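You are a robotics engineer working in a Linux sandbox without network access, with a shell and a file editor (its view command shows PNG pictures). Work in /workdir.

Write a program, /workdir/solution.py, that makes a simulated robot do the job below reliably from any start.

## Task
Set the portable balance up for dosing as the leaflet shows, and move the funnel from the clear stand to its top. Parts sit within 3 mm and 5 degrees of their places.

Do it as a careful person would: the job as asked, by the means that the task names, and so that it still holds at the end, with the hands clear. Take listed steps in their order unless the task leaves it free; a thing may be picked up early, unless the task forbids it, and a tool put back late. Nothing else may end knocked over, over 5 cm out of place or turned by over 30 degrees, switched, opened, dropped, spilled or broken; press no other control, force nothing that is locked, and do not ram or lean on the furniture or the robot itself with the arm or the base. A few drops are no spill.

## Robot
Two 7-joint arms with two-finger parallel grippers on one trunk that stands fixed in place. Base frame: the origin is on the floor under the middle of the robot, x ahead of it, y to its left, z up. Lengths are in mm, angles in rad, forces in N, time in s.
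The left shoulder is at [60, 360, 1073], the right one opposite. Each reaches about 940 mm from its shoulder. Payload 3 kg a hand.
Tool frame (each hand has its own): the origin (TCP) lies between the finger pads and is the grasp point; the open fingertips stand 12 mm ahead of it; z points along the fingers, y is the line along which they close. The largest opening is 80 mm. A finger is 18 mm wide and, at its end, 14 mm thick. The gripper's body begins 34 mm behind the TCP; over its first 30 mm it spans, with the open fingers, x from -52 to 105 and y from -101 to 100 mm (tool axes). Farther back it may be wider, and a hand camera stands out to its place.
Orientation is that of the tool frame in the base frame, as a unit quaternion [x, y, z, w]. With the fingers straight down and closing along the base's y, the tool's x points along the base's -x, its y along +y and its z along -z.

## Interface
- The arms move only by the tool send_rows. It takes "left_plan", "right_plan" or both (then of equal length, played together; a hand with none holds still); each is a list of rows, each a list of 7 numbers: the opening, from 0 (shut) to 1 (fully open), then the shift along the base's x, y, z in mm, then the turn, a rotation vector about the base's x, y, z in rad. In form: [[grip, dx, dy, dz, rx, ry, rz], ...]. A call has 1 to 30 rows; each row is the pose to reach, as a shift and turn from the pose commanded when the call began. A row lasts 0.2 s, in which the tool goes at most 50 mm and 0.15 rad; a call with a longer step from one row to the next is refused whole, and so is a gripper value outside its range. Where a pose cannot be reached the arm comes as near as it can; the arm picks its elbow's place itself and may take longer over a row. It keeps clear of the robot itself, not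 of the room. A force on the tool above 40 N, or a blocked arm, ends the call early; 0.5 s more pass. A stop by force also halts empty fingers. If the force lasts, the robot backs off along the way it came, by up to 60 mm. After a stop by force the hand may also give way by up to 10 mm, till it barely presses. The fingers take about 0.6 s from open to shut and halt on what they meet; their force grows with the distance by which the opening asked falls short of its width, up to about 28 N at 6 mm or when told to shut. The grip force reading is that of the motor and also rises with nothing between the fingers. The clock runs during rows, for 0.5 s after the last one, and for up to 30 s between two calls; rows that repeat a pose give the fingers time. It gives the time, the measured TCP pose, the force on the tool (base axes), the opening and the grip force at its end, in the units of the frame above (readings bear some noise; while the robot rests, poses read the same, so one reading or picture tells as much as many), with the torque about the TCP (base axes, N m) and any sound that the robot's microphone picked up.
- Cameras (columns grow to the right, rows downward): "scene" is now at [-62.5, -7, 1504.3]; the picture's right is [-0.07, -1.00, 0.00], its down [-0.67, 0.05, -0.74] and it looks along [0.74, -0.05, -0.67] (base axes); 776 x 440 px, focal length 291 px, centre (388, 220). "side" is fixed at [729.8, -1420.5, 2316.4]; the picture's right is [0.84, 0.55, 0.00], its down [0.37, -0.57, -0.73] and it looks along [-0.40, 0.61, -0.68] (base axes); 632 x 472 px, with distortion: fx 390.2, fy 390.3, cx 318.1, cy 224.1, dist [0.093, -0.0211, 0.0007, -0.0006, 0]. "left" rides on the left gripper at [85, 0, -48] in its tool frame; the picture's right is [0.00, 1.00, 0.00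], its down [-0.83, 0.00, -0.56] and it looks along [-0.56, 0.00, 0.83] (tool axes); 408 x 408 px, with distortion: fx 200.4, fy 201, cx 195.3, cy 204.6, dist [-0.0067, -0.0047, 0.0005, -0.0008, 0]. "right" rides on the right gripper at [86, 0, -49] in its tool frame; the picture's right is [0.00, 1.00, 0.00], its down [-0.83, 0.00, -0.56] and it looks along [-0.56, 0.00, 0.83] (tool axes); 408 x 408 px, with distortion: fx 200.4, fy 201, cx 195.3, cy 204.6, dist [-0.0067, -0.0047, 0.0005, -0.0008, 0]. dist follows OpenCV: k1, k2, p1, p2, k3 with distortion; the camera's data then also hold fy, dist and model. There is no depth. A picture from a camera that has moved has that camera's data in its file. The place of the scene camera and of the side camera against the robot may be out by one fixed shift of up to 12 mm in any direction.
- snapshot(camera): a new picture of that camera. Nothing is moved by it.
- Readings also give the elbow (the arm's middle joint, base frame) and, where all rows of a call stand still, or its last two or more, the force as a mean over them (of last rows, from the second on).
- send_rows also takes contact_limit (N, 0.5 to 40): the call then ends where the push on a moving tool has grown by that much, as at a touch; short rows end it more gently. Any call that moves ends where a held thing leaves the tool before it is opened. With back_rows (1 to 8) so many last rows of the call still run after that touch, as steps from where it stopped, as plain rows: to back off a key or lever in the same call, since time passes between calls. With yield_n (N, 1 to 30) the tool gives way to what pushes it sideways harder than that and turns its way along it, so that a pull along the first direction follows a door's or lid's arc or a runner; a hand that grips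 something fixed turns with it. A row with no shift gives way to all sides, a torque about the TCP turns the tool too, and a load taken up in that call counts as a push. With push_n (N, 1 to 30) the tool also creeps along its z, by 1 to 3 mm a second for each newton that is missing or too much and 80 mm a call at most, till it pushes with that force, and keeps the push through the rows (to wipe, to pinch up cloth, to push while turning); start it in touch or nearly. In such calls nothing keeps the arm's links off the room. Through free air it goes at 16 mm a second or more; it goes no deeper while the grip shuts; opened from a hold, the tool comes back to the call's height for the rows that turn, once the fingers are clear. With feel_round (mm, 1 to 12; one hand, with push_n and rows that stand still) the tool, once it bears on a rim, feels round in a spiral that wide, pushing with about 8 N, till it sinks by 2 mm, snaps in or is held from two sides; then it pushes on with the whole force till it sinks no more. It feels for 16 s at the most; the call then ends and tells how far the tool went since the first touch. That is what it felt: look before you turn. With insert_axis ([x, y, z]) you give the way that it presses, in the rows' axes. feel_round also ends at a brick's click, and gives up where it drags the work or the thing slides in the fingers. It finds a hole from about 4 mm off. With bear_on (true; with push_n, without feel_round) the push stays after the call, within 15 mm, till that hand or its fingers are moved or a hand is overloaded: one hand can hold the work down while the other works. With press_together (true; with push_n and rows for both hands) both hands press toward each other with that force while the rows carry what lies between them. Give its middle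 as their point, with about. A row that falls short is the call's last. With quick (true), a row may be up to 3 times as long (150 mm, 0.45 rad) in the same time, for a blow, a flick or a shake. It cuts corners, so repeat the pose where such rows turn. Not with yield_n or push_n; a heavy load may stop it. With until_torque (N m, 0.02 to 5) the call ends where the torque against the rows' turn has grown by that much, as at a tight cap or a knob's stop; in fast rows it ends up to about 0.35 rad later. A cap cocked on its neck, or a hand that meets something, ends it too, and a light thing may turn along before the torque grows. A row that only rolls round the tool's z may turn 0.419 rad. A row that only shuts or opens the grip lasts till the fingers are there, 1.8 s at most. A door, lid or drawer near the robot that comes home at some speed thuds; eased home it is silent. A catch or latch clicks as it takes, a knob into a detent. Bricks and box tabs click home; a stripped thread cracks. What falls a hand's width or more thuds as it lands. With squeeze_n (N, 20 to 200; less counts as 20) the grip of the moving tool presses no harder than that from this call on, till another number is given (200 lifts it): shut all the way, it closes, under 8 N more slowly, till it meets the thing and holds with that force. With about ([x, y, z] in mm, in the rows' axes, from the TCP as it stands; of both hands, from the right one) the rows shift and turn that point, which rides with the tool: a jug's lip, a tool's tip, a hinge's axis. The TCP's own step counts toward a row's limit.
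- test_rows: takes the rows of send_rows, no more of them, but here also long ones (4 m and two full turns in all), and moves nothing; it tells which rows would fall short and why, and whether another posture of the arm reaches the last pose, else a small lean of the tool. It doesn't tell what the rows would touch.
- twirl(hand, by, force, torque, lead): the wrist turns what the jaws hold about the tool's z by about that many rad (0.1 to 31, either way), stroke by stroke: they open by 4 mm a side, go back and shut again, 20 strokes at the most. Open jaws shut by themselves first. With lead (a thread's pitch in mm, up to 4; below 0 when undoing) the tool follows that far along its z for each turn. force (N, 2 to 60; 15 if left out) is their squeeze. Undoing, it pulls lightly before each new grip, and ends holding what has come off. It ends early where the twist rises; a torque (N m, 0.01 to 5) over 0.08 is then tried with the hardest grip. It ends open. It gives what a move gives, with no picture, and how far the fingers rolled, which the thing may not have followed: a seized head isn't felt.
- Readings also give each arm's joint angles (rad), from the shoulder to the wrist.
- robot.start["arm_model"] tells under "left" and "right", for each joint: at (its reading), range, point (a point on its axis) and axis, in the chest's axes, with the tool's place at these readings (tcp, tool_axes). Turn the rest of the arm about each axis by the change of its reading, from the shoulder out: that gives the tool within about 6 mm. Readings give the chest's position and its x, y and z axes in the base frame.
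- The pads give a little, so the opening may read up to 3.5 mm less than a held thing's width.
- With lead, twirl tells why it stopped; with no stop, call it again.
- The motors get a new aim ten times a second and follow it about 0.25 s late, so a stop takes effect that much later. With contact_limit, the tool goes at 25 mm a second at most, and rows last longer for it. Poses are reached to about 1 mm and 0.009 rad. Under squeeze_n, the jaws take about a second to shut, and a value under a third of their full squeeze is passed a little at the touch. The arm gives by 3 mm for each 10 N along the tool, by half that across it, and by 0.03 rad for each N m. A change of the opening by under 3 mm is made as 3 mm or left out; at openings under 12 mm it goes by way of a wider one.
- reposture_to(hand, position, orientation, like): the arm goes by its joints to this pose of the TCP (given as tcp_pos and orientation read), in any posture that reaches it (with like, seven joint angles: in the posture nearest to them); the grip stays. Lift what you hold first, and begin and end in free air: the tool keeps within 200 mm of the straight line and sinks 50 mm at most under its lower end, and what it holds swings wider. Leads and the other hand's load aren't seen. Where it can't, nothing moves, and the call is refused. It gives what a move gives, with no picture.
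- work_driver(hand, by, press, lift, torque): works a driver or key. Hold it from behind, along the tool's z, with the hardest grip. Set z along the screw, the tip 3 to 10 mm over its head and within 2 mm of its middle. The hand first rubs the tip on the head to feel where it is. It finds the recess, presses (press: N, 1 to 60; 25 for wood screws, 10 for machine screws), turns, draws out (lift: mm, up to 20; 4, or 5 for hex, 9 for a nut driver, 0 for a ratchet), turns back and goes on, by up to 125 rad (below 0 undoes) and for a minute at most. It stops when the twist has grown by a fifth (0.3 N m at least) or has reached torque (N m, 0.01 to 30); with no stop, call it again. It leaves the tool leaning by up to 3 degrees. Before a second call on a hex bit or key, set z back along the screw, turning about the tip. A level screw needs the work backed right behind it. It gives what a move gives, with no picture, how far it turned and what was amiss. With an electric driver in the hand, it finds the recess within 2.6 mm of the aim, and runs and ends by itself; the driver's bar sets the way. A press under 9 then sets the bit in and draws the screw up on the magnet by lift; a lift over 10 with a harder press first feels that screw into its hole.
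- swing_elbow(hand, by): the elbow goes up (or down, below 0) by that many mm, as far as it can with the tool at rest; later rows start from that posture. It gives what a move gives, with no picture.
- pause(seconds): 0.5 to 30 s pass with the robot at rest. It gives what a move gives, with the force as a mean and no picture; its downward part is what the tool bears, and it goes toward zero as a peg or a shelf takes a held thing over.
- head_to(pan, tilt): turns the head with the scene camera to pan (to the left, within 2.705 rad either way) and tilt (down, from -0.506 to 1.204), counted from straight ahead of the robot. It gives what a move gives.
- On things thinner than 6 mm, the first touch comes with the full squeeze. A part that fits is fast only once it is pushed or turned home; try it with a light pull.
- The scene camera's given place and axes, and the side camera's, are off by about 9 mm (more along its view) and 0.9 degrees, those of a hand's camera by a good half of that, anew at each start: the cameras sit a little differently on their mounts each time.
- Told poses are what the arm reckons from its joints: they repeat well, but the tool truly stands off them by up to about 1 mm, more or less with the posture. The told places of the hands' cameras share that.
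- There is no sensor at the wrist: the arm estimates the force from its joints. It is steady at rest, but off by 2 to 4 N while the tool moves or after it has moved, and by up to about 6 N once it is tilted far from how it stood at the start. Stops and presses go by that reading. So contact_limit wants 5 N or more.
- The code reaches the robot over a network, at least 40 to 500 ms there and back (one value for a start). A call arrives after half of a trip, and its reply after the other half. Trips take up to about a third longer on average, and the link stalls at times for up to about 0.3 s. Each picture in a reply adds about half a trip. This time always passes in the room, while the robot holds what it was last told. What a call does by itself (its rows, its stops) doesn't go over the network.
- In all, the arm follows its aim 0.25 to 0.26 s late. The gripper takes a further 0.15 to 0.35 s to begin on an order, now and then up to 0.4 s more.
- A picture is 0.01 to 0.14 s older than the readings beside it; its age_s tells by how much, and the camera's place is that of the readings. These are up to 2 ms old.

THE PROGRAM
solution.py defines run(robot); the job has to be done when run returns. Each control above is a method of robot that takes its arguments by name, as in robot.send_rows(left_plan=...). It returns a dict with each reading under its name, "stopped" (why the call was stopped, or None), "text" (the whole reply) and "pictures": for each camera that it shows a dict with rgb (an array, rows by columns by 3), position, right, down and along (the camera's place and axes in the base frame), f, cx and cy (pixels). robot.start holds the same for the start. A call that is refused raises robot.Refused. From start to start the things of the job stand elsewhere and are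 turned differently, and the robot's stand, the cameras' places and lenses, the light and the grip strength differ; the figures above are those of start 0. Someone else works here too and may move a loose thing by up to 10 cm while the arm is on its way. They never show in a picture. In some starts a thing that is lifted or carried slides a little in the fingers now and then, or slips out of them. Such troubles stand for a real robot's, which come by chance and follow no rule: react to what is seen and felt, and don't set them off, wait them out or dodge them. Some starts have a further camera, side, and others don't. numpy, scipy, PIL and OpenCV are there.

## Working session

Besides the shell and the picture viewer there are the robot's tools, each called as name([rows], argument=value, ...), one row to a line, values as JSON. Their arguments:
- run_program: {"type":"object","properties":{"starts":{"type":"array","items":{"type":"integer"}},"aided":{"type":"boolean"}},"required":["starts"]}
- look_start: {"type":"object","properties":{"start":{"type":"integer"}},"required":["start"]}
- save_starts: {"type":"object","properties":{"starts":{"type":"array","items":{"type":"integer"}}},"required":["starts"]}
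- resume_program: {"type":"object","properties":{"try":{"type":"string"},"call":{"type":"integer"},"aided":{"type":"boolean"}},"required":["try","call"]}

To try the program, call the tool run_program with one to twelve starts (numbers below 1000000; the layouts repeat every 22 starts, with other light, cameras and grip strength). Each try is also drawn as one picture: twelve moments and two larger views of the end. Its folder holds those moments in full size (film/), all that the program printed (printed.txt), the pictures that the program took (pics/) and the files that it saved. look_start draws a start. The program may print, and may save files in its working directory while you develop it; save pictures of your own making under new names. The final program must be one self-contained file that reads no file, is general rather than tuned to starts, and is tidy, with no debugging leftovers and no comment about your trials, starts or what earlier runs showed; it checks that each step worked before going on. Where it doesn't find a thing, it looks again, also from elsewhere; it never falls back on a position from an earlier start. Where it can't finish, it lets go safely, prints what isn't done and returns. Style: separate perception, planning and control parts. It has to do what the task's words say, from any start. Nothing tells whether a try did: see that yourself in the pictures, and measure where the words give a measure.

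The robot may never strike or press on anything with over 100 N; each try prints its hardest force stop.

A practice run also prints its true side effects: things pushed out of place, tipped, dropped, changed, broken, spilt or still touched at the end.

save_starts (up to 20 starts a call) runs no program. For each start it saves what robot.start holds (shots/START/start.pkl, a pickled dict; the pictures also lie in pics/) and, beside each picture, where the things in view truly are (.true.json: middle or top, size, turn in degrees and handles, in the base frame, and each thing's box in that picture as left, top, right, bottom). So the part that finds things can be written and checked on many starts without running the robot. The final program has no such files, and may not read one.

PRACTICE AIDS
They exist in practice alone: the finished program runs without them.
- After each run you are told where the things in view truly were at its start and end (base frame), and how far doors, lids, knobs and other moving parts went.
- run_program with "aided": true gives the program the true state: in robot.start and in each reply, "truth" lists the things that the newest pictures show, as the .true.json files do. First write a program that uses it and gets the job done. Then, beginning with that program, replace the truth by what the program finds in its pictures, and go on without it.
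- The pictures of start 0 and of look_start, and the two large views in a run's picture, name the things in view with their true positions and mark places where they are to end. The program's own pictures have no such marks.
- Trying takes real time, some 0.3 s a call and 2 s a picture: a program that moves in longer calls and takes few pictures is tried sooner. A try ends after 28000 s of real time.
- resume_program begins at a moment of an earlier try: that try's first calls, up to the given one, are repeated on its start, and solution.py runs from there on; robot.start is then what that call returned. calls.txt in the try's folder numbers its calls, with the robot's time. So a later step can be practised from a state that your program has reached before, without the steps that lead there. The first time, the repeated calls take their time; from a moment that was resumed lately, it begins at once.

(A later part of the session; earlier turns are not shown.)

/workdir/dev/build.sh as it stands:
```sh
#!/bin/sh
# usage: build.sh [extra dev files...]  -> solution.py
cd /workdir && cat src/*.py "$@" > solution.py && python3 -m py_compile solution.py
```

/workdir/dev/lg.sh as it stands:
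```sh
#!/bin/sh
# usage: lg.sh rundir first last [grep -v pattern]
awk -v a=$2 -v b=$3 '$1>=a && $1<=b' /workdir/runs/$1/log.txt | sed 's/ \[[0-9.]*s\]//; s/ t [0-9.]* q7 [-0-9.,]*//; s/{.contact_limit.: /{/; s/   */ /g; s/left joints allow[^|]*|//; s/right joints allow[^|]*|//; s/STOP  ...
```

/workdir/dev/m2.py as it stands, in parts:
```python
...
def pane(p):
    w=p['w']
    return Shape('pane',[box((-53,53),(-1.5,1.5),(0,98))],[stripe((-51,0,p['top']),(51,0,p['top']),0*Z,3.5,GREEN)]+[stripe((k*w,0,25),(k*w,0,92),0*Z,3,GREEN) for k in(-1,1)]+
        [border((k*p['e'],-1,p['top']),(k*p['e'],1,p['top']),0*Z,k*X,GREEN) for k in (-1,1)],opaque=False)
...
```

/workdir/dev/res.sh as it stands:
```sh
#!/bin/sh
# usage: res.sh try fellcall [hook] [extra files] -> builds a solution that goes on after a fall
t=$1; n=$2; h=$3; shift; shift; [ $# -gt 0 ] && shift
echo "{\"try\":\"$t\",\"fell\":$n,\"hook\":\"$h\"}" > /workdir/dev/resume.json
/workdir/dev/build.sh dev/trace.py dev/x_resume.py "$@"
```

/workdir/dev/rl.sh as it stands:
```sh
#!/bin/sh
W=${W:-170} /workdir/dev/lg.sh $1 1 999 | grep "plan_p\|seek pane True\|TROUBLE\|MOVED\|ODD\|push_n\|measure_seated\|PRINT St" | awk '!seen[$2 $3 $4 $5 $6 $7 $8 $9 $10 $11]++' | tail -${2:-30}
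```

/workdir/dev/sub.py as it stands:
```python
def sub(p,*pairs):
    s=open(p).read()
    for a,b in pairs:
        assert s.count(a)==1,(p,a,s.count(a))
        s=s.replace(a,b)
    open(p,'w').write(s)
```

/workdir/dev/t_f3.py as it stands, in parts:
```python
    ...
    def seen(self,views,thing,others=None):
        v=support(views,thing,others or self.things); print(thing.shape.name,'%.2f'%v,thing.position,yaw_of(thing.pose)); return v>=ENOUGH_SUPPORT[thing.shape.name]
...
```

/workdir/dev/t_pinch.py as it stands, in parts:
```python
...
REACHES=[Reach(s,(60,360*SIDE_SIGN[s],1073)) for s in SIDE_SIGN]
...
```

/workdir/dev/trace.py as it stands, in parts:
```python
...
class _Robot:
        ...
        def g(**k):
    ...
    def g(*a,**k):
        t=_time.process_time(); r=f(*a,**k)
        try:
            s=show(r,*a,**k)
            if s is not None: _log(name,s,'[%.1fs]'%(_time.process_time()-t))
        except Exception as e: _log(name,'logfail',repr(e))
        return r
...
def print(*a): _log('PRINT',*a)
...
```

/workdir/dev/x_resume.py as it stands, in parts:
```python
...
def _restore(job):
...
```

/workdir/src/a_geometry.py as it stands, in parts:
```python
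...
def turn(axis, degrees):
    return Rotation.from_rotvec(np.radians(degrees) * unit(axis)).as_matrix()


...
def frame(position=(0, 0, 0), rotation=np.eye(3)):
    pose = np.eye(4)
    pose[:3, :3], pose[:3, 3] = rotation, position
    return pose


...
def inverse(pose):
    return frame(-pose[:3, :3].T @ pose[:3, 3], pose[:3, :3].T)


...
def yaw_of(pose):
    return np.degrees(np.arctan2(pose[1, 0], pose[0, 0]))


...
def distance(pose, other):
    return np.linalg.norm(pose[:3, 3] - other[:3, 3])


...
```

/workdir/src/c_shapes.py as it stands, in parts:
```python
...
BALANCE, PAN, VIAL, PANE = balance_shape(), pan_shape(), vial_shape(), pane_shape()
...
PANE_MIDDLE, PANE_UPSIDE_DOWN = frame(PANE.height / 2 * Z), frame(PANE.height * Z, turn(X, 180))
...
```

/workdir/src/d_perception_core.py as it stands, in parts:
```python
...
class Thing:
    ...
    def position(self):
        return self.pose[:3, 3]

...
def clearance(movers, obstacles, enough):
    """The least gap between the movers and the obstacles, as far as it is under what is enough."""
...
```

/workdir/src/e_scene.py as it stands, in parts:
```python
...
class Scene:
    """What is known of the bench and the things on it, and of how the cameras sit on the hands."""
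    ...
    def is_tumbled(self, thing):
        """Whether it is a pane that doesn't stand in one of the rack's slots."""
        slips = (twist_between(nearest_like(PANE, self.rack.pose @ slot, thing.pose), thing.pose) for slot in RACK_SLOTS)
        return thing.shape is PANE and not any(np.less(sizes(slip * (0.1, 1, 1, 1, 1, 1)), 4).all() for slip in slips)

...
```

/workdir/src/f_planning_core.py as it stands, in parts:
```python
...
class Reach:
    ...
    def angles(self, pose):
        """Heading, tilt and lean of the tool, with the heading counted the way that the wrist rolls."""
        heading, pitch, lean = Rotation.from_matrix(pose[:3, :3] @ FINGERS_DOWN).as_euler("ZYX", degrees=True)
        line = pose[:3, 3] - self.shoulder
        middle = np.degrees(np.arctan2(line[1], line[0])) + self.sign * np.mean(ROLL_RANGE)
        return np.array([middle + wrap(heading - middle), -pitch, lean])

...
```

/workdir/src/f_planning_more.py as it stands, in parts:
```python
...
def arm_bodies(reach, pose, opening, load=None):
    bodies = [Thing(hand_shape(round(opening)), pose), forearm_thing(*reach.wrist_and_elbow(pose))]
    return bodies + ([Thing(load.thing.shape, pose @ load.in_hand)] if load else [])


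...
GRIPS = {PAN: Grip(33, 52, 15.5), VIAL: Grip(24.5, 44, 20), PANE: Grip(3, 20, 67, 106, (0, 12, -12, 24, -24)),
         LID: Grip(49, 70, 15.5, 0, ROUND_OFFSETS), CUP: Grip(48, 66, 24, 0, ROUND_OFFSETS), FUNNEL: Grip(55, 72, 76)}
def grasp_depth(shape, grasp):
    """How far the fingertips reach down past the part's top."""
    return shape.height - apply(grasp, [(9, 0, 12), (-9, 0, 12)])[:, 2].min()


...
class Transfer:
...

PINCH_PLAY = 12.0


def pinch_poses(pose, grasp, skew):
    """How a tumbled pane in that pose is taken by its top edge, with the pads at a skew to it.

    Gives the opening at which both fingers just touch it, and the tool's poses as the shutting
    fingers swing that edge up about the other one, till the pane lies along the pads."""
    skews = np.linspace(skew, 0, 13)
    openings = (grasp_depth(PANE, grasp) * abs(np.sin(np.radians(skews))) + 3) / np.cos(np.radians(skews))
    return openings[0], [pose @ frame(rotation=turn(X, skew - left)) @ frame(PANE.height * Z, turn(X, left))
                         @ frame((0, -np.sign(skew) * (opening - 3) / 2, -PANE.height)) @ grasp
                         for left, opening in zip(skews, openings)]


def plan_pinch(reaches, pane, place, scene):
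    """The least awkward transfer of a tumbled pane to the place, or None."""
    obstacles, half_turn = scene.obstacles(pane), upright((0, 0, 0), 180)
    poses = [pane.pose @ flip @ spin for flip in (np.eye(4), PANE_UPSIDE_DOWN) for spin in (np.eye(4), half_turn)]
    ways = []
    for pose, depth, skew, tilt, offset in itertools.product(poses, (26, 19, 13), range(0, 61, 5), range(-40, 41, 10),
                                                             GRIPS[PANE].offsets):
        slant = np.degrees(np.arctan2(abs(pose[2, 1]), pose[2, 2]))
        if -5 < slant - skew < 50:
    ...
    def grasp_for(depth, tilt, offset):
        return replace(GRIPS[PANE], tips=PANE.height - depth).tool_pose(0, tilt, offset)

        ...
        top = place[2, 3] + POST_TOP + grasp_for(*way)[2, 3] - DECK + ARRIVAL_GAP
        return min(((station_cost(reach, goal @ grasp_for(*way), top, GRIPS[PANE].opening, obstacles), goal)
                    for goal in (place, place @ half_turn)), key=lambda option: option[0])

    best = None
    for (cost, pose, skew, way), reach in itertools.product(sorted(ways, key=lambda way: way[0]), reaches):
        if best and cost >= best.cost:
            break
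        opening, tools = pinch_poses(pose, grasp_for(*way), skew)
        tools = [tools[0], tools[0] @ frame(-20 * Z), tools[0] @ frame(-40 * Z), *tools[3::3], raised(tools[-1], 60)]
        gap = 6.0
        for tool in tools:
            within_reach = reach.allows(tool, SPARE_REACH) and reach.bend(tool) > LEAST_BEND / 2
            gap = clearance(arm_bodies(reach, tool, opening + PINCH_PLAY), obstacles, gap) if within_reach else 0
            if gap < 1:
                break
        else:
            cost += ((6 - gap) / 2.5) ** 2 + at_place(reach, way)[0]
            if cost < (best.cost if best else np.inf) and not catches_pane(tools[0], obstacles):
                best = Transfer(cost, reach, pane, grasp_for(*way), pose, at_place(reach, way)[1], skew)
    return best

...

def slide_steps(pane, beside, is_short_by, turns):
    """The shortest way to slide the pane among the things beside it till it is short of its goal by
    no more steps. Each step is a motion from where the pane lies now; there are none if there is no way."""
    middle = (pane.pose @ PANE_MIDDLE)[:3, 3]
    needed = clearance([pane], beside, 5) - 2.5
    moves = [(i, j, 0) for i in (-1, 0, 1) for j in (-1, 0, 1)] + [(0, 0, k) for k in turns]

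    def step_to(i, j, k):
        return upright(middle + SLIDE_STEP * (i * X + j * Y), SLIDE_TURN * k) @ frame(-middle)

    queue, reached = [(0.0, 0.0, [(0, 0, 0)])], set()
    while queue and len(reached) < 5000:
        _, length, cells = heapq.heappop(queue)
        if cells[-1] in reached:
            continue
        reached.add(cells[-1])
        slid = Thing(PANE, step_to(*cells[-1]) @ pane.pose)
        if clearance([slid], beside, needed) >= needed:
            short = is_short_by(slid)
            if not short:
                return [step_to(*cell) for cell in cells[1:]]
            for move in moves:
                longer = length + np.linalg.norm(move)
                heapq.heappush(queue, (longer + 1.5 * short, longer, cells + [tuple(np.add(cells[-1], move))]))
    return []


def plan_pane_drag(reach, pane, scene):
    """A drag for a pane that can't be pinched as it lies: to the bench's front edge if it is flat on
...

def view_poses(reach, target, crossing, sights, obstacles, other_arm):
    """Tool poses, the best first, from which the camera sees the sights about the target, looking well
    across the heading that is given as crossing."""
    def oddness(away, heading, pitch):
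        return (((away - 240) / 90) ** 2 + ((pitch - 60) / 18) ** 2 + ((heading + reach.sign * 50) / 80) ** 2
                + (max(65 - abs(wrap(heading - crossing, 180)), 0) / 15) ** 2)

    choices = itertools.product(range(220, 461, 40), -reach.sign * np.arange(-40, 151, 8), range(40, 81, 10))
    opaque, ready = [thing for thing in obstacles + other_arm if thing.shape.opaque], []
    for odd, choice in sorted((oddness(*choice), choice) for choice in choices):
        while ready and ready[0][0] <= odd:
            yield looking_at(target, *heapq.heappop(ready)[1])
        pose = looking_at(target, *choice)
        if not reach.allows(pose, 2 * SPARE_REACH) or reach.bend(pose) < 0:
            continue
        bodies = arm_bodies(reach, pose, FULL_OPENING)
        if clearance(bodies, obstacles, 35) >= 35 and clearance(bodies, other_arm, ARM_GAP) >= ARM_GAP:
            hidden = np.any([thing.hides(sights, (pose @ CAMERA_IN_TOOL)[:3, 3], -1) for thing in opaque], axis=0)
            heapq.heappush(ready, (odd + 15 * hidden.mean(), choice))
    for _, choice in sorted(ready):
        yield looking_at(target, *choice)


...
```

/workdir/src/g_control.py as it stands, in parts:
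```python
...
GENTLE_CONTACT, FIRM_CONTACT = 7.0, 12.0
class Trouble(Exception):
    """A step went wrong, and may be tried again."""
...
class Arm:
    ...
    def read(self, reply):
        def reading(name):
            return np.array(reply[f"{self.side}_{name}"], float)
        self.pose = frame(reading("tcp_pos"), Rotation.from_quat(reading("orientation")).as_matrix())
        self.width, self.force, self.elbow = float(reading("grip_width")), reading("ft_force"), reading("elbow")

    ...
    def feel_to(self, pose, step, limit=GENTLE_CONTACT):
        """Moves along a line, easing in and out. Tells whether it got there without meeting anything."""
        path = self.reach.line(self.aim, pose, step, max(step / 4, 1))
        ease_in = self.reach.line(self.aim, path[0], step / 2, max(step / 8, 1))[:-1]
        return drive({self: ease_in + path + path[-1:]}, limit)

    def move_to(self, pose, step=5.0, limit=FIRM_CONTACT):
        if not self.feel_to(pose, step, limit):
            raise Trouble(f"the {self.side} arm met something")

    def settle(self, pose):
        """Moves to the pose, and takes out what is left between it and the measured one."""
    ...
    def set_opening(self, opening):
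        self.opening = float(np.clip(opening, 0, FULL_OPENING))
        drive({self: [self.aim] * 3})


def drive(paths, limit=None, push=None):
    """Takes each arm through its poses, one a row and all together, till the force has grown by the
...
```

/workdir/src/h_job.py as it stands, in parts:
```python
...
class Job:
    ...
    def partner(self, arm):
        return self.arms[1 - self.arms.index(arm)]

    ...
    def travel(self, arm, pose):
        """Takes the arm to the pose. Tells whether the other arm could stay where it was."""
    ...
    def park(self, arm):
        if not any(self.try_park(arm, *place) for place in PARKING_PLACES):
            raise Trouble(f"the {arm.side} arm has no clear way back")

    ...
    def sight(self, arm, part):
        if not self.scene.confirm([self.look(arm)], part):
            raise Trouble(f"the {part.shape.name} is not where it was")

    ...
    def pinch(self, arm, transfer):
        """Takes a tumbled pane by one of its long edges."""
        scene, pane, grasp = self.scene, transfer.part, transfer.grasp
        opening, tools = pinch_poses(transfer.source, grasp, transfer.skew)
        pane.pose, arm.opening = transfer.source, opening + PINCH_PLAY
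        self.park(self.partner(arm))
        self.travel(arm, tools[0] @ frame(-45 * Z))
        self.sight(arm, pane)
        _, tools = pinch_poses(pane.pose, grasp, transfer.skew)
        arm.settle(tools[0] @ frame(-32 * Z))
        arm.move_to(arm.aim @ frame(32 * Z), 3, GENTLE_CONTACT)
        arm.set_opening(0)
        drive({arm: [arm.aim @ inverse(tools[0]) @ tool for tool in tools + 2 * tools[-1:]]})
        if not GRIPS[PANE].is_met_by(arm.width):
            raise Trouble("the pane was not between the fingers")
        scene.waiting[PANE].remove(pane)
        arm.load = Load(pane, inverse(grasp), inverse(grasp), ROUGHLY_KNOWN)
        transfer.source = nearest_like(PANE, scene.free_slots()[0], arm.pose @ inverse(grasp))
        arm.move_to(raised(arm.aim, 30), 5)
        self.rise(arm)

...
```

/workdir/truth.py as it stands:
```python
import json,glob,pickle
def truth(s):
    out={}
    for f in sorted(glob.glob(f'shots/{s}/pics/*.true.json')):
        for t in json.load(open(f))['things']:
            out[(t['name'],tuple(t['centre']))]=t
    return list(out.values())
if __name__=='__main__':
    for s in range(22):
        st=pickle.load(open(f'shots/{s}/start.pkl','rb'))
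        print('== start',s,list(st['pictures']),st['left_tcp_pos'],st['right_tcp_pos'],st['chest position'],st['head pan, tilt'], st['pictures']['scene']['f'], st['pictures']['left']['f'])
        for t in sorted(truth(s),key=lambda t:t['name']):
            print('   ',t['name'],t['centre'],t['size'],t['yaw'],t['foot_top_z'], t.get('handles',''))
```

```bash
cd /workdir && W=170 dev/lg.sh 049_start40 60 80 | head -40
```

```text
60 rows l 27 [-217.8 130.2 23.2] g80 -> [ 500.4 330. 1026.7] f [ 0.7 -1.4 0.5] w 79.9
60 is_seen rack True (675.9 176.6 726.2 y156.4 l0.0) 0.87 err [ 0.9 -2.4 1.2] yaw -113.0 tilt 0
60 seek rack True (675.9 176.6 726.2 y156.4 l0.0)
60 is_seen bench True (550.0 -0.0 726.2 y-0.2 l0.0) 0.83
60 seek_bench_edge (550.0 -0.0 -0.0 y-0.2 l0.0)
60 is_seen pane True (654.2 210.2 754.5 y-22.5 l89.7) 0.55 err [ 0.5 -2.1 0.7] yaw -22.0 tilt 90
60 seek pane True (654.2 210.2 754.5 y-22.5 l89.7)
60 plan_step NONE
60 plan_pinch left cost 10.7 skew 60 depth 13 grasp [-24. 0. 97.] tool [-22.5 0.3 -30.3]
62 rows r 2 [-0.2 0.5 0. ] g80 -> [ 499.8 -329.7 1026.5] f [ 1. 0.5 -1. ] w 79.9
64 rows l 8 [ 135.7 -100.2 -227.9] g41 -> [635.4 229.4 798. ] f [ 1.1 -1.1 0.9] w 40.1
65 is_seen pane True (617.3 120.3 755.7 y-22.6 l90.6) 0.77 err [ 1.2 -1.5 1.1] yaw -22.0 tilt 90
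66 rows l 5 [ -1.6 -5.3 -11.2] g41 {12.0} -> [633.9 224.7 787.2] f [ 1. -0.7 1.5] w 40.1
67 rows l 2 [ 0.7 -0.2 0.4] g41 {12.0} -> [635. 223.6 787.6] f [ 1.3 -1.3 0.7] w 40.1
68 rows l 2 [-0.4 0.9 0. ] g41 {12.0} -> [634.4 225.3 787.7] f [ 0.5 -1.6 1.4] w 40.1
69 rows l 2 [ 0.2 -0.8 -0.1] g41 {12.0} -> [634.6 223.8 787.4] f [ 1. -0.6 1.9] w 40.1
70 rows l 13 [ -6. -15.1 -27.6] g41 {7.0} -> [628.8 209. 759.3] f [ 0.4 -1.6 1.3] w 40.1
71 rows l 3 [0. 0. 0.] g0 -> [630.1 208.1 764.4] f [ 0.5 -0.9 11.5] w 21.1
71 ODD [('glass pane', [636.0, 164.0, 757.0], -23.0, 86)]
72 rows l 15 [-14.7 -34.2 78.8] g0 -> [614.4 175.1 839.1] f [ 0.8 -1.2 0.9] w 2.4
72 ODD [('glass pane', [628.0, 144.0, 798.0], -22.0, 31)]
72 MOVED pane rack [44. 85. 0. 1.]
73 rows l 9 [ 0. 0. 30.] g0 {12.0} -> [614.5 174.7 868.6] f [ 0.6 -1.3 0.7] w 2.4
73 ODD [('glass pane', [628.0, 144.0, 828.0], -22.0, 30)]
74 rows l 8 [ 0. 0. 118.2] g0 -> [613.7 174.9 987.2] f [ 0.2 -1.2 -0.9] w 2.4
74 ODD [('glass pane', [627.0, 144.0, 946.0], -22.0, 30)]
76 rows l 10 [ 127.7 -153.5 13. ] g0 -> [ 742.1 21. 1000. ] f [-0.2 -0.7 0.3] w 2.4
78 rows r 16 [285.8 157.5 -69.6] g80 -> [ 785.6 -172.1 957.1] f [ 0. -1.1 -1. ] w 79.9
78 post_observer [ 785.6 -172.1 957.1] [95.8 45.7 0.1]
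79 rows l 2 [ 0. 0. -1.] g0 {12.0} -> [741.8 21. 998.5] f [-0.5 -1. 0.2] w 2.4
```

```bash
cd /workdir && cat > /tmp/e1.py <<'EOF'
exec(open('dev/sub.py').read())
s=open('src/f_planning_more.py').read()
a=s.index('PINCH_PLAY = 12.0'); b=s.index('def plan_pinch')
s=s[:a]+'''PINCH_PLAY = 12.0
# Up to this skew, a pad lifts a pane's edge by friction alone; beyond it, both fingers have to wedge it.
LIFTING_SKEW = 48.0


def pinch_opening(grasp, skew):
    """The opening at which both fingers just touch a pane that lies at a skew to the pads."""
    return (grasp_depth(PANE, grasp) * abs(np.sin(np.radians(skew))) + 3) / np.cos(np.radians(skew))


def pinch_poses(pose, grasp, skew):
    """The tool's poses as the fingers swing a tumbled pane's top edge up about its other edge, from
    where they meet it at a skew till it lies along the pads."""
    return [pose @ frame(rotation=turn(X, skew - left)) @ frame(PANE.height * Z, turn(X, left))
            @ frame((0, -np.sign(skew) * (pinch_opening(grasp, left) - 3) / 2, -PANE.height)) @ grasp
            for left in np.linspace(skew, 0, 13)]


'''+s[b:]
open('src/f_planning_more.py','w').write(s)
sub('src/f_planning_more.py',
('''        opening, tools = pinch_poses(pose, grasp_for(*way), skew)
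''','''        opening, tools = pinch_opening(grasp_for(*way), skew) + PINCH_PLAY, pinch_poses(pose, grasp_for(*way), skew)
'''),
('arm_bodies(reach, tool, opening + PINCH_PLAY)','arm_bodies(reach, tool, opening)'))
s=open('src/h_job.py').read()
a=s.index('        scene, pane, grasp = self.scene, transfer.part, transfer.grasp'); b=s.index('        if not GRIPS[PANE].is_met_by')
s=s[:a]+'''        scene, pane, grasp, skew = self.scene, transfer.part, transfer.grasp, transfer.skew
        pane.pose, arm.opening = transfer.source, pinch_opening(grasp, skew) + PINCH_PLAY
        self.park(self.partner(arm))
        self.travel(arm, pinch_poses(pane.pose, grasp, skew)[0] @ frame(-45 * Z))
        self.sight(arm, pane)
        tools = pinch_poses(pane.pose, grasp, skew)
        arm.settle(tools[0] @ frame(-32 * Z))
        arm.move_to(arm.aim @ frame(32 * Z), 3, GENTLE_CONTACT)
        arm.set_opening(max(pinch_opening(grasp, min(abs(skew), LIFTING_SKEW)), 13))
        drive({arm: [arm.aim @ inverse(tools[0]) @ tool for tool in tools + tools[-1:]]})
        arm.set_opening(0)
'''+s[b:]
open('src/h_job.py','w').write(s)
EOF
python3 /tmp/e1.py; grep -n "pinch_poses" dev/*.py | head; dev/res.sh 036_start40 240
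```

```text
dev/t_pinch.py:18:    print(s,ok,'tumbled',sc.is_tumbled(lost),(lost.pose@PANE_MIDDLE)[:3,3],'edge',sc.bench_edge[:3,3],'%.1f'%yaw_of(sc.bench_edge),'%.0fs %.0fs'%(t1-t,time.time()-t1), r and '%d cost %.1f skew %.0f depth %.0f grasp %s tool %s'%(r.reach.sign,r.cost,r.skew,grasp_depth(PANE,r.grasp),r.grasp[:3,3],r.reach.angles(pinch_poses(r.source,r.grasp,r.skew)[1][0])))
dev/trace.py:92:_wrap(globals(),'plan_pinch',lambda r,reaches,pane,place,scene:'%s cost %.1f skew %.0f depth %.0f grasp %s tool %s'%(_JOB[0].arm_for(r).side,r.cost,r.skew,grasp_depth(PANE,r.grasp),r.grasp[:3,3],r.reach.angles(pinch_poses(r.source,r.grasp,r.skew)[1][0])) if r else 'NONE')
```

resume_program(try="036_start40", call=240, aided=true)

```text
start 40: the program ran to its end; ended at 1413 s after 506 calls; force stops 0; side effects: none; picture: runs/050_start40/film.png
truly, at the start (base frame, mm): black vial pan middle [712.0, -219.0, 738.0], turned -119.0 degrees; dosing vial middle [689.0, -374.0, 753.0], turned -126.0 degrees; glass pane middle [699.0, 234.0, 782.0], turned -23.0 degrees; glass pane middle [684.0, 197.0, 782.0], turned -23.0 degrees; glass pane middle [668.0, 161.0, 782.0], turned -23.0 degrees; glass pane middle [652.0, 124.0, 782.0], turned -23.0 degrees; shield lid middle [914.0, 206.0, 740.0], turned -119.0 degrees; black funnel cup middle [842.0, -253.0, 810.0], turned -110.0 degrees; powder funnel middle [817.0, -319.0, 795.0], turned -110.0 degrees; clear stand middle [829.0, -287.0, 767.0], turned -110.0 degrees; pane rack middle [676.0, 179.0, 739.0], turned -113.0 degrees; portable balance middle [780.0, -50.0, 798.0], turned -90.0 degrees
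truly, at the end (base frame, mm): black vial pan middle [779.0, -27.0, 787.0], turned -118.0 degrees; dosing vial middle [779.0, -27.0, 816.0], turned -112.0 degrees; glass pane middle [834.0, -11.0, 820.0], turned -75.0 degrees; glass pane middle [794.0, -82.0, 820.0], turned 15.0 degrees; glass pane middle [724.0, -41.0, 820.0], turned -75.0 degrees; glass pane middle [671.0, 222.0, 754.0], turned -39.0 degrees; shield lid middle [914.0, 206.0, 740.0], turned -119.0 degrees; black funnel cup middle [842.0, -253.0, 810.0], turned -110.0 degrees; powder funnel middle [817.0, -319.0, 795.0], turned -110.0 degrees; pane rack middle [676.0, 179.0, 739.0], turned -113.0 degrees; clear stand middle [829.0, -287.0, 767.0], turned -110.0 degrees
```

```bash
cd /workdir && W=170 dev/lg.sh 050_start40 70 75 | head -40; dev/res.sh 037_start4 192
```

```text
70 rows l 13 [ 11.3 12.5 -27.2] g41 {7.0} -> [600.7 139.1 761.5] f [ 0.3 -0.3 0.2] w 40.1
71 rows l 3 [0. 0. 0.] g19 -> [600.8 138.8 761.6] f [ 0.6 -0.1 2.2] w 21.8
71 ODD [('glass pane', [638.0, 167.0, 758.0], -23.0, 92)]
72 rows l 14 [13.6 35.2 78.6] g19 -> [614.4 174.6 840.7] f [-0.2 -0.2 -0.1] w 19.0
72 ODD [('glass pane', [640.0, 172.0, 754.0], -25.0, 90)]
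73 rows l 3 [0. 0. 0.] g0 -> [614.4 174.6 840.6] f [-0.2 -0.3 -0.3] w 0.0
73 TROUBLE the pane was not between the fingers
73 PRINT Trying again, as the pane was not between the fingers.
74 rows l 3 [0. 0. 0.] g12 -> [614.4 174.6 840.6] f [-0.3 -0.1 -0.3] w 11.9
75 rows l 6 [ 0. 0. 77.6] g12 -> [614.5 174.7 917.9] f [ 0.4 -1. 1.2] w 11.9
```

```bash
cd /workdir && sed -i 's/pinch_poses(r.source,r.grasp,r.skew)\[1\]\[0\]/pinch_poses(r.source,r.grasp,r.skew)[0]/' dev/trace.py dev/t_pinch.py && cat > /tmp/e1.py <<'EOF'
exec(open('dev/sub.py').read())
sub('src/f_planning_more.py',
('''# Up to this skew, a pad lifts a pane's edge by friction alone; beyond it, both fingers have to wedge it.
LIFTING_SKEW = 48.0
''','''# The fingers wedge a pane's edge for so many degrees of its swing; from then on it leans on the lower pad.
WEDGED_SWING = 28.0
'''))
sub('src/h_job.py',('min(abs(skew), LIFTING_SKEW)','max(abs(skew) - WEDGED_SWING, 0)'))
EOF
python3 /tmp/e1.py; dev/res.sh 036_start40 240
```

```text
(no output)
```

resume_program(try="036_start40", call=240, aided=true)

```text
start 40: the program ran to its end; ended at 896 s after 230 calls; force stops 0; side effects: none; picture: runs/051_start40/film.png
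truly, at the start (base frame, mm): black vial pan middle [712.0, -219.0, 738.0], turned -119.0 degrees; dosing vial middle [689.0, -374.0, 753.0], turned -126.0 degrees; glass pane middle [699.0, 234.0, 782.0], turned -23.0 degrees; glass pane middle [684.0, 197.0, 782.0], turned -23.0 degrees; glass pane middle [668.0, 161.0, 782.0], turned -23.0 degrees; glass pane middle [652.0, 124.0, 782.0], turned -23.0 degrees; shield lid middle [914.0, 206.0, 740.0], turned -119.0 degrees; black funnel cup middle [842.0, -253.0, 810.0], turned -110.0 degrees; powder funnel middle [817.0, -319.0, 795.0], turned -110.0 degrees; clear stand middle [829.0, -287.0, 767.0], turned -110.0 degrees; pane rack middle [676.0, 179.0, 739.0], turned -113.0 degrees; portable balance middle [780.0, -50.0, 798.0], turned -90.0 degrees
truly, at the end (base frame, mm): black vial pan middle [779.0, -27.0, 787.0], turned -118.0 degrees; dosing vial middle [779.0, -27.0, 816.0], turned -112.0 degrees; glass pane middle [834.0, -11.0, 820.0], turned -75.0 degrees; glass pane middle [794.0, -82.0, 820.0], turned 15.0 degrees; glass pane middle [724.0, -41.0, 820.0], turned -75.0 degrees; glass pane middle [764.0, 29.0, 820.0], turned 16.0 degrees; shield lid middle [914.0, 206.0, 740.0], turned -119.0 degrees; black funnel cup middle [842.0, -253.0, 810.0], turned -110.0 degrees; powder funnel middle [817.0, -319.0, 795.0], turned -110.0 degrees; pane rack middle [674.0, 172.0, 739.0], turned -127.0 degrees; clear stand middle [829.0, -287.0, 767.0], turned -110.0 degrees
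```

```bash
cd /workdir && W=150 dev/lg.sh 051_start40 1 999 | grep "plan_p\|TROUBLE\|MOVED\|g1[0-9] \|ODD" | awk '!seen[$2 $3 $4 $5 $6 $7 $8 $9 $10 $11]++' | head -24; dev/res.sh 037_start4 192
```

```text
1 rows l 3 [0. 0. 0.] g12 -> [651.4 123.3 896.1] f [-0.7 -0.6 1.2] w 11.9
1 ODD [('glass pane', [669.0, 167.0, 754.0], -23.0, 90)]
2 rows l 4 [ 0. 0. 22.1] g12 -> [650.9 123.1 917.8] f [-0.5 -0.8 1.6] w 11.9
25 plan_pinch NONE
25 plan_pane_drag 0 4 [668.3 167.1 768.9] [ 0. -0. 0.] -> [632.3 167.1 768.9] [ 0. -0. 0.]
32 ODD [('glass pane', [644.0, 166.0, 754.0], -23.0, 90)]
33 ODD [('glass pane', [643.0, 166.0, 754.0], -23.0, 90)]
60 plan_pinch left cost 12.1 skew -60 depth 13 grasp [-24.6 0. 98.4] tool [-27.5 9.7 30.5]
69 rows l 3 [0. 0. 0.] g13 -> [605.8 140. 762.5] f [ 0.2 -0.4 2.5] w 12.9
69 ODD [('glass pane', [650.0, 175.0, 757.0], -29.0, 89)]
69 MOVED pane rack [ 5. 2. 0. -3.]
70 rows l 14 [12.6 35.4 78.7] g13 -> [619.1 175.3 841.2] f [ 0.8 -0.2 0.5] w 12.9
70 ODD [('glass pane', [650.0, 175.0, 754.0], -29.0, 90)]
71 TROUBLE the pane was not between the fingers
72 rows l 3 [0. 0. 0.] g12 -> [619.1 175.2 841. ] f [ 0.8 -0.4 0.5] w 11.9
73 rows l 6 [ 0. 0. 77.2] g12 -> [618.5 175.6 918.2] f [ 0.7 -1.1 -0.2] w 11.9
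102 plan_pinch left cost 12.8 skew -60 depth 13 grasp [-22.8 0. 99.4] tool [-18.9 -16.7 31.1]
113 rows l 3 [0. 0. 0.] g13 -> [612.7 151.8 765.1] f [-0.4 -1.3 3.7] w 18.7
113 ODD [('glass pane', [654.0, 178.0, 756.0], -30.0, 92)]
114 rows l 14 [17.6 32.7 78.9] g13 -> [629.7 184.6 842. ] f [ 0.1 -1.8 -0.4] w 12.9
114 ODD [('glass pane', [658.0, 184.0, 754.0], -34.0, 90)]
114 MOVED pane rack [ 8. 10. 0. -2.]
116 rows l 3 [0. 0. 0.] g12 -> [629.7 184.4 841.9] f [ 0.1 -1.9 -0.2] w 11.9
117 rows l 6 [ 0. 0. 76.3] g12 -> [629.5 184.6 918.1] f [-0.5 -1. -0.9] w 11.9
```

```bash
cd /workdir && cat > /tmp/e1.py <<'EOF'
exec(open('dev/sub.py').read())
sub('src/h_job.py',('''        arm.move_to(arm.aim @ frame(32 * Z), 3, GENTLE_CONTACT)
''','''        if not arm.feel_to(arm.aim @ frame(37 * Z), 3) and distance(arm.pose, tools[0]) > 8:
            raise Trouble("a finger met something beside the pane")
'''))
EOF
python3 /tmp/e1.py; dev/res.sh 036_start40 240
```

```text
(no output)
```

resume_program(try="036_start40", call=240, aided=true)

```text
start 40: the program ran to its end; ended at 643 s after 108 calls; force stops 0; side effects: none; picture: runs/052_start40/film.png
truly, at the start (base frame, mm): black vial pan middle [712.0, -219.0, 738.0], turned -119.0 degrees; dosing vial middle [689.0, -374.0, 753.0], turned -126.0 degrees; glass pane middle [699.0, 234.0, 782.0], turned -23.0 degrees; glass pane middle [684.0, 197.0, 782.0], turned -23.0 degrees; glass pane middle [668.0, 161.0, 782.0], turned -23.0 degrees; glass pane middle [652.0, 124.0, 782.0], turned -23.0 degrees; shield lid middle [914.0, 206.0, 740.0], turned -119.0 degrees; black funnel cup middle [842.0, -253.0, 810.0], turned -110.0 degrees; powder funnel middle [817.0, -319.0, 795.0],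 turned -110.0 degrees; clear stand middle [829.0, -287.0, 767.0], turned -110.0 degrees; pane rack middle [676.0, 179.0, 739.0], turned -113.0 degrees; portable balance middle [780.0, -50.0, 798.0], turned -90.0 degrees
truly, at the end (base frame, mm): black vial pan middle [779.0, -27.0, 787.0], turned -118.0 degrees; dosing vial middle [779.0, -27.0, 816.0], turned -112.0 degrees; glass pane middle [834.0, -11.0, 820.0], turned -75.0 degrees; glass pane middle [794.0, -82.0, 820.0], turned 15.0 degrees; glass pane middle [724.0, -41.0, 820.0], turned -75.0 degrees; glass pane middle [764.0, 28.0, 820.0], turned 15.0 degrees; shield lid middle [914.0, 206.0, 740.0], turned -119.0 degrees; black funnel cup middle [842.0, -253.0, 810.0], turned -110.0 degrees; powder funnel middle [817.0, -319.0, 795.0], turned -110.0 degrees; pane rack middle [679.0, 180.0, 739.0], turned -113.0 degrees; clear stand middle [829.0, -287.0, 767.0], turned -110.0 degrees
```

```bash
cd /workdir && cat > dev/pl.sh <<'EOF'
#!/bin/sh
W=150 /workdir/dev/lg.sh $1 3 999 | grep -A${2:-12} "plan_pinch [lr]" | grep "plan_p\|TROUBLE\|MOVED\|{7.0}\|g1[0-9] ->\|ODD" | awk '!seen[$2 $3 $4 $5 $6 $7 $8 $9 $10 $11]++' | head -${3:-24}
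EOF
chmod +x dev/pl.sh; dev/pl.sh 052_start40 22; dev/res.sh 037_start4 192
```

```text
60 plan_pinch left cost 11.1 skew -60 depth 13 grasp [-24.6 0. 98.4] tool [-27.7 9.4 30.3]
67 rows l 15 [ 13.3 14.1 -31.5] g41 {7.0} -> [604.7 141. 758.3] f [-0.2 -2. 1.3] w 40.1
68 rows l 3 [0. 0. 0.] g13 -> [605.3 140.1 762.2] f [-1.6 -0.4 11.4] w 24.5
68 ODD [('glass pane', [641.0, 166.0, 759.0], -22.0, 94)]
69 rows l 14 [14. 35.5 78.4] g13 -> [618.8 176.9 835.6] f [ 0. -0.2 0.9] w 13.3
69 ODD [('glass pane', [650.0, 186.0, 793.0], -24.0, 148)]
70 ODD [('glass pane', [651.0, 188.0, 794.0], -23.0, 151)]
70 MOVED pane rack [4. 1. 0. 0.]
71 ODD [('glass pane', [652.0, 189.0, 824.0], -23.0, 150)]
72 ODD [('glass pane', [651.0, 189.0, 948.0], -23.0, 150)]
74 ODD [('glass pane', [765.0, 28.0, 954.0], 15.0, 180)]
76 ODD [('glass pane', [765.0, 29.0, 954.0], 15.0, 179)]
```

resume_program(try="037_start4", call=192, aided=true)

```text
start 4: the program ran to its end; ended at 629 s after 142 calls; force stops 0; side effects: none; picture: runs/053_start4/film.png
truly, at the start (base frame, mm): black vial pan middle [746.0, -252.0, 738.0], turned -114.0 degrees; dosing vial middle [664.0, -289.0, 753.0], turned -85.0 degrees; glass pane middle [668.0, 269.0, 782.0], turned -1.0 degrees; glass pane middle [667.0, 229.0, 782.0], turned -1.0 degrees; glass pane middle [666.0, 189.0, 782.0], turned -1.0 degrees; glass pane middle [666.0, 149.0, 782.0], turned -1.0 degrees; shield lid middle [839.0, 243.0, 740.0], turned -109.0 degrees; black funnel cup middle [849.0, -259.0, 810.0], turned -95.0 degrees; powder funnel middle [843.0, -329.0, 795.0], turned -95.0 degrees; pane rack middle [667.0, 209.0, 739.0], turned -91.0 degrees; clear stand middle [846.0, -295.0, 767.0], turned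 -95.0 degrees; portable balance middle [780.0, -50.0, 798.0], turned -90.0 degrees
truly, at the end (base frame, mm): black vial pan middle [746.0, -252.0, 738.0], turned -114.0 degrees; dosing vial middle [664.0, -289.0, 753.0], turned -85.0 degrees; glass pane middle [764.0, 30.0, 820.0], turned 17.0 degrees; glass pane middle [725.0, -40.0, 820.0], turned -74.0 degrees; glass pane middle [796.0, -79.0, 820.0], turned 16.0 degrees; glass pane middle [835.0, -8.0, 820.0], turned -74.0 degrees; shield lid middle [839.0, 243.0, 740.0], turned -109.0 degrees; black funnel cup middle [849.0, -259.0, 810.0], turned -95.0 degrees; powder funnel middle [843.0, -329.0, 795.0], turned -95.0 degrees; pane rack middle [667.0, 209.0, 739.0], turned -91.0 degrees; clear stand middle [846.0, -295.0, 767.0], turned -95.0 degrees
```

```bash
cd /workdir && dev/pl.sh 053_start4 22
```

```text
62 plan_pinch left cost 12.3 skew -60 depth 19 grasp [-25.8 0. 93.9] tool [-9.7 25.7 33.3]
70 rows l 15 [ 16.7 17.8 -27.8] g51 {7.0} -> [637.8 127.6 757.4] f [ 0.2 -2.1 1.2] w 50.8 STOP 15 (left hand): the force on the tool changed by as muc
71 rows l 3 [0. 0. 0.] g15 -> [639.1 125.8 765.1] f [ 0.9 -3. 16. ] w 28.0
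71 ODD [('glass pane', [658.0, 162.0, 758.0], 6.0, 84)]
72 rows l 14 [-3.1 33.7 75.7] g15 -> [637.1 132.8 804.7] f [ 2.4 -1.7 -1.1] w 12.2 STOP 8 (left hand): the held thing left the tool; the commanded pos
72 ODD [('glass pane', [656.0, 167.0, 777.0], 4.0, 54)]
73 ODD [('glass pane', [652.0, 174.0, 754.0], -1.0, 90)]
73 TROUBLE the pane was not between the fingers
74 rows l 3 [0. 0. 0.] g12 -> [637. 132.7 804.6] f [ 3.3 -2.3 -0.7] w 11.9
75 rows l 8 [ 0. 0. 110.8] g12 -> [637.2 132.7 915.6] f [ 0.2 -2.2 0.3] w 11.9
104 plan_pinch left cost 9.8 skew -60 depth 19 grasp [-0.6 0. 92.4] tool [-6.2 8.5 30.1]
114 rows l 15 [ 6.8 17.9 -31.7] g51 {7.0} -> [651.5 145.5 758.9] f [ 0.6 -1.7 2.6] w 50.4 STOP 14 (left hand): the force on the tool changed by as muc
114 ODD [('glass pane', [653.0, 174.0, 754.0], -1.0, 90)]
115 rows l 3 [0. 0. 0.] g15 -> [652.3 145. 763.7] f [-0.1 -2.3 11.3] w 27.3
115 ODD [('glass pane', [653.0, 179.0, 758.0], -1.0, 86)]
116 rows l 14 [ 0.6 33.6 75.8] g15 -> [651.8 178.9 834.2] f [-0.5 -2.4 -1.8] w 15.4
116 ODD [('glass pane', [652.0, 203.0, 791.0], -1.0, 36)]
117 ODD [('glass pane', [652.0, 205.0, 793.0], -1.0, 32)]
118 ODD [('glass pane', [652.0, 204.0, 822.0], -1.0, 30)]
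119 ODD [('glass pane', [652.0, 203.0, 939.0], -1.0, 30)]
```

```bash
cd /workdir && cat > /tmp/e1.py <<'EOF'
exec(open('dev/sub.py').read())
sub('src/h_job.py',('''        drive({arm: [arm.aim @ inverse(tools[0]) @ tool for tool in tools + tools[-1:]]})
''','''        swing = [arm.aim @ inverse(tools[0]) @ tool for tool in tools + tools[-1:]]
        if not drive({arm: swing}):
            arm.move_to(swing[-1])
'''))
EOF
python3 /tmp/e1.py; dev/res.sh 037_start8 75; cat dev/t_pinch.py; sed -n 1,60p dev/trace.py | head -5
```

```text
exec(open('/workdir/dev/off.py').read()); import pickle as _pickle,types
src=open('/workdir/dev/x_resume.py').read(); exec(src[src.index('def _restore'):src.index('def _run')])
REACHES=[Reach(s,(60,360*SIDE_SIGN[s],1073)) for s in SIDE_SIGN]
def load_case(name):
    global _R
    d='runs/'+name; log=open(d+'/log.txt').read().split('\n')
    n0=[int(l.split()[0]) for l in log if 'slipped out' in l and 'TROUBLE' in l][-1]; _R={'try':name,'fell':n0}
    job=types.SimpleNamespace(scene=Scene()); lost=_restore(job)
    ev=[e for e in events(d) if e['n']>n0 and len(e['views'])>=6 and e['views'][0][1]=='left'][0]
    return job.scene,lost,revive(d,ev)[0]
if __name__=='__main__':
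  out={}
  for s in sys.argv[1:]:
    sc,lost,views=load_case('037_start'+s); t=time.time(); ok=sc.seek(views,lost); t1=time.time()
    r=plan_pinch(REACHES,lost,sc.place_of(SEATS[5]),sc)
    if not r:
        t2=time.time(); g=plan_pane_drag(REACHES[0],lost,sc); print('   drag %.0fs'%(time.time()-t2),g and (g.opening,len(g.poses),g.poses[0][:3,3],REACHES[0].angles(g.poses[0]),g.poses[-1][:3,3],REACHES[0].angles(g.poses[-1])))
    print(s,ok,'tumbled',sc.is_tumbled(lost),(lost.pose@PANE_MIDDLE)[:3,3],'edge',sc.bench_edge[:3,3],'%.1f'%yaw_of(sc.bench_edge),'%.0fs %.0fs'%(t1-t,time.time()-t1), r and '%d cost %.1f skew %.0f depth %.0f grasp %s tool %s'%(r.reach.sign,r.cost,r.skew,grasp_depth(PANE,r.grasp),r.grasp[:3,3],r.reach.angles(pinch_poses(r.source,r.grasp,r.skew)[0])))


# ---- development tracing (not part of the final program)
import time as _time, pickle as _pickle, traceback as _tb
np.set_printoptions(precision=1,suppress=True,linewidth=220)
```

resume_program(try="037_start8", call=75, aided=true)

```text
start 8: the program ran to its end; ended at 396 s after 150 calls; force stops 0; side effects: dose pane0 on the floor; picture: runs/054_start8/film.png
truly, at the start (base frame, mm): black vial pan middle [848.0, -216.0, 738.0], turned -114.0 degrees; dosing vial middle [622.0, -266.0, 753.0], turned -67.0 degrees; glass pane middle [642.0, 247.0, 782.0], turned 32.0 degrees; glass pane middle [663.0, 213.0, 782.0], turned 32.0 degrees; glass pane middle [684.0, 179.0, 782.0], turned 32.0 degrees; glass pane middle [706.0, 145.0, 782.0], turned 32.0 degrees; shield lid middle [926.0, 174.0, 740.0], turned -100.0 degrees; black funnel cup middle [811.0, -316.0, 810.0], turned -99.0 degrees; powder funnel middle [801.0, -385.0, 795.0], turned -99.0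 degrees; pane rack middle [674.0, 196.0, 739.0], turned -58.0 degrees; portable balance middle [780.0, -50.0, 798.0], turned -90.0 degrees
truly, at the end (base frame, mm): black vial pan middle [848.0, -216.0, 738.0], turned -114.0 degrees; dosing vial middle [622.0, -266.0, 753.0], turned -67.0 degrees; glass pane middle [484.0, -282.0, 1.0], turned 107.0 degrees; glass pane middle [787.0, -91.0, 820.0], turned 15.0 degrees; glass pane middle [827.0, -21.0, 820.0], turned -75.0 degrees; glass pane middle [717.0, 96.0, 741.0], turned 31.0 degrees; shield lid middle [926.0, 174.0, 740.0], turned -100.0 degrees; black funnel cup middle [811.0, -316.0, 810.0], turned -99.0 degrees; powder funnel middle [801.0, -385.0, 795.0], turned -99.0 degrees; pane rack middle [670.0, 201.0, 739.0], turned -58.0 degrees; clear stand middle [806.0, -351.0, 767.0], turned -99.0 degrees
```

```bash
cd /workdir && dev/rl.sh 054_start8 24
```

```text
1 ODD [('glass pane', [717.0, 96.0, 741.0], 31.0, 108)]
27 seek pane True (741.9 58.1 727.6 y31.0 l72.8)
39 ODD [('glass pane', [718.0, 96.0, 741.0], 31.0, 108)]
58 measure_seated the back pane in its slots [0.4 0.4] [-0.2 0.4 -0.2 0. 0.1 0.4]
72 ODD [('glass pane', [717.0, 96.0, 741.0], 31.0, 107)]
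98 measure_seated the right pane in its slots [0.7 0.4] [ 0.3 -0.2 -0.6 -0.4 -0.1 0. ]
112 MOVED pane rack [-3. 4. 0. 0.]
114 ODD [('glass pane', [471.0, 213.0, 601.0], 104.0, 123), ('glass pane', [717.0, 96.0, 741.0], 31.0, 107)]
114 TROUBLE the pane slipped out of the fingers
115 ODD [('glass pane', [484.0, -282.0, 1.0], 107.0, 90), ('glass pane', [717.0, 96.0, 741.0], 31.0, 107)]
144 seek pane True (718.2 141.9 746.0 y32.9 l86.2)
144 plan_pinch NONE
144 plan_pane_drag NONE
144 TROUBLE STUCK the pane can't be taken where it lies
144 PRINT Stopped the pane can't be taken where it lies
```

```bash
cd /workdir && cat dev/off.py | head -40; cat > dev/t_corr.py <<'EOF'
exec(open('/workdir/dev/t_pinch.py').read().split("if __name__")[0])
_R={'try':'040_start8','fell':int(sys.argv[1])}
job=types.SimpleNamespace(scene=Scene()); lost=_restore(job); sc=job.scene
sc.bench_edge=frame((551,0,0))
for t in sc.things: print(t.shape.name,t.position.round(),round(yaw_of(t.pose)),sc.is_tumbled(t) if t in sc.waiting[PANE] else '')
sc.waiting[PANE]=[lost]
beside=sc.beside(lost)
print(clearance([lost],beside,5))
t=time.time(); st=slide_steps(lost,beside,lambda slid: clearance([slid], beside, 20) < 20, ()); print(len(st),time.time()-t)
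for s in st: print((s@lost.pose@PANE_MIDDLE)[:3,3])
print(plan_pane_drag(REACHES[0],lost,sc))
EOF
OMP_NUM_THREADS=1 python3 dev/t_corr.py 175
```

```text
"""Offline helpers: loads the sources and a try's pictures."""
import sys,glob,json,time,pickle; sys.path[:0]=['/workdir/dev','/workdir']
import vis
from truth import truth
exec(''.join(open(f).read() for f in sorted(glob.glob('/workdir/src/*.py'))))
np.set_printoptions(precision=2,suppress=True,linewidth=180)
def mkview(f,mount=np.eye(4),opening=80):
    p=vis.load(f); cam='left' if 'left' in f else 'right'
    v=View(cam,p,mount); v.file=f; v.raw=p['rgb']
    v.blockers=[Thing(hand_shape(opening,False),v.told@inverse(CAMERA_IN_TOOL))]
    return v
NAMES={'black vial pan':PAN,'dosing vial':VIAL,'glass pane':PANE,'shield lid':LID,'black funnel cup':CUP,'powder funnel':FUNNEL,'portable balance':BALANCE,'pane rack':RACK}
def true_poses(start):
    out={}
    for t in truth(start%22):
        if t['name'] in NAMES:
            s=NAMES[t['name']]; p=upright((*t['centre'][:2],t['foot_top_z'][0]),t['yaw'])
            if s is BALANCE: p=upright(p[:3,3],t['yaw']+90)@frame((30,0,0))
            if s is RACK: p=upright(p[:3,3],t['yaw']+90)
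            out.setdefault(s,[]).append(p)
    out.setdefault(BALANCE,[upright((810,-50,725))])
    return out
def overlay(v,things,scale=2,show=None):
    im=cv2.resize(v.raw,None,fx=scale,fy=scale,interpolation=cv2.INTER_CUBIC)
    for t in (things if show is None else show):
        e=v.edges_of(t,things)
        if not len(e): continue
        tol=pixel_tolerance(v,t,0.7); off,w,g=match_edges(v,e,tol); off=off/tol; px,_=v.project(e['point'])
        for p,o in zip(px,off):
            c=(0,255,0) if abs(o)<0.7 else (255,255,0) if abs(o)<1.5 else (255,0,0)
            cv2.circle(im,tuple(np.round(((p+0.5)*scale-0.5)*8).astype(int)),12,c,-1,cv2.LINE_AA,3)
    return im[::-1,::-1]
def grid(ims,cols,out):
    ims=list(ims)
    while len(ims)%cols: ims.append(np.zeros_like(ims[0]))
    cv2.imwrite(out,np.vstack([np.hstack(ims[i:i+cols]) for i in range(0,len(ims),cols)])[...,::-1])
SHAPES={s.name:s for s in (BALANCE,PAN,VIAL,PANE,LID,CUP,FUNNEL,FOREARM,RACK,STAND)}
def events(d): return pickle.load(open(d+'/events.pkl','rb'))
@functools.cache
def picfiles(d):
balance [773. -36. 725.] 15 
rack [662. 206. 725.] 29 
lid [927. 176. 725.] -10 
pan [ 849. -216.  725.] 0 
cup [ 813. -316.  789.] 0 
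funnel [ 802. -385.  749.] 0 
vial [ 623. -267.  725.] 0 
pane [716.  48. 726.] 28 True
pane [702. 134. 736.] 31 True
pane [828. -22. 770.] -75 
pane [788. -92. 770.] 15 
stand [ 807. -350.  725.] 81 
0.8995473482394942
0 0.11901664733886719
[]
```

```bash
cd /workdir && cat >> dev/t_corr.py <<'EOF'
src=open('/workdir/src/f_planning_more.py').read(); a=src.index('def slide_steps'); b=src.index('def view_poses')
for tol in ('2.5','4','6'):
  for turns in ('()','(-1, 1)'):
    exec(src[a:b].replace('- 2.5','- '+tol).replace('< 20, ())','< 20, '+turns+')'))
    t=time.time(); st=slide_steps(lost,beside,lambda slid: clearance([slid], beside, 20) < 20, eval(turns)); g=plan_pane_drag(REACHES[0],lost,sc)
    print(tol,turns,len(st),'%.1fs'%(time.time()-t),[tuple((s@lost.pose@PANE_MIDDLE)[:2,3].round().astype(int).tolist()) for s in st], g and (g.poses[0][:3,3],REACHES[0].angles(g.poses[0])))
EOF
OMP_NUM_THREADS=1 python3 dev/t_corr.py 175 | tail -6;  OMP_NUM_THREADS=1 python3 dev/t_corr.py 148 | tail -9
```

```text
2.5 () 0 0.2s [] []
2.5 (-1, 1) 10 1.8s [(681, 79), (669, 79), (669, 79), (657, 67), (645, 67), (633, 67), (621, 67), (609, 67), (597, 67), (585, 67)] (array([703.98,  76.26, 745.63]), array([-30.,  20.,   0.]))
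4 () 8 1.7s [(681, 79), (669, 79), (657, 79), (645, 79), (633, 79), (621, 79), (609, 79), (597, 79)] (array([700.21,  78.44, 743.27]), array([-60.,  -0.,   0.]))
4 (-1, 1) 8 3.6s [(681, 79), (669, 79), (657, 79), (645, 79), (633, 79), (621, 79), (609, 79), (597, 79)] (array([700.21,  78.44, 743.27]), array([-60.,  -0.,   0.]))
6 () 8 1.2s [(681, 79), (669, 79), (657, 79), (645, 79), (633, 79), (621, 79), (609, 79), (597, 79)] (array([700.21,  78.44, 743.27]), array([-60.,  -0.,   0.]))
6 (-1, 1) 8 4.0s [(681, 79), (669, 79), (657, 79), (645, 79), (633, 79), (621, 79), (609, 79), (597, 79)] (array([700.21,  78.44, 743.27]), array([-60.,  -0.,   0.]))
       [ -0.43,  -0.87,  -0.25,  60.08],
       [  0.5 ,   0.  ,  -0.87, 749.12],
       [  0.  ,   0.  ,   0.  ,   1.  ]])])
2.5 () 10 0.6s [(706, 98), (694, 86), (682, 86), (670, 86), (658, 74), (646, 74), (634, 74), (622, 74), (610, 74), (598, 74)] (array([735.2 ,  72.08, 749.12]), array([-210.,  -30.,    0.]))
2.5 (-1, 1) 10 2.1s [(706, 98), (694, 86), (682, 86), (670, 86), (658, 74), (646, 74), (634, 74), (622, 74), (610, 74), (598, 74)] (array([735.2 ,  72.08, 749.12]), array([-210.,  -30.,    0.]))
4 () 10 1.0s [(706, 98), (694, 98), (682, 98), (670, 98), (658, 98), (646, 98), (634, 98), (622, 98), (610, 98), (598, 98)] (array([737.03,  67.11, 747.61]), array([-60.,  10.,   0.]))
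4 (-1, 1) 10 4.0s [(706, 98), (694, 98), (682, 98), (670, 98), (658, 98), (646, 98), (634, 98), (622, 98), (610, 98), (598, 98)] (array([737.03,  67.11, 747.61]), array([-60.,  10.,   0.]))
6 () 10 1.2s [(706, 98), (694, 98), (682, 98), (670, 98), (658, 98), (646, 98), (634, 98), (622, 98), (610, 98), (598, 98)] (array([737.03,  67.11, 747.61]), array([-60.,  10.,   0.]))
6 (-1, 1) 10 6.4s [(706, 98), (694, 98), (682, 98), (670, 98), (658, 98), (646, 98), (634, 98), (622, 98), (610, 98), (598, 98)] (array([737.03,  67.11, 747.61]), array([-60.,  10.,   0.]))
```

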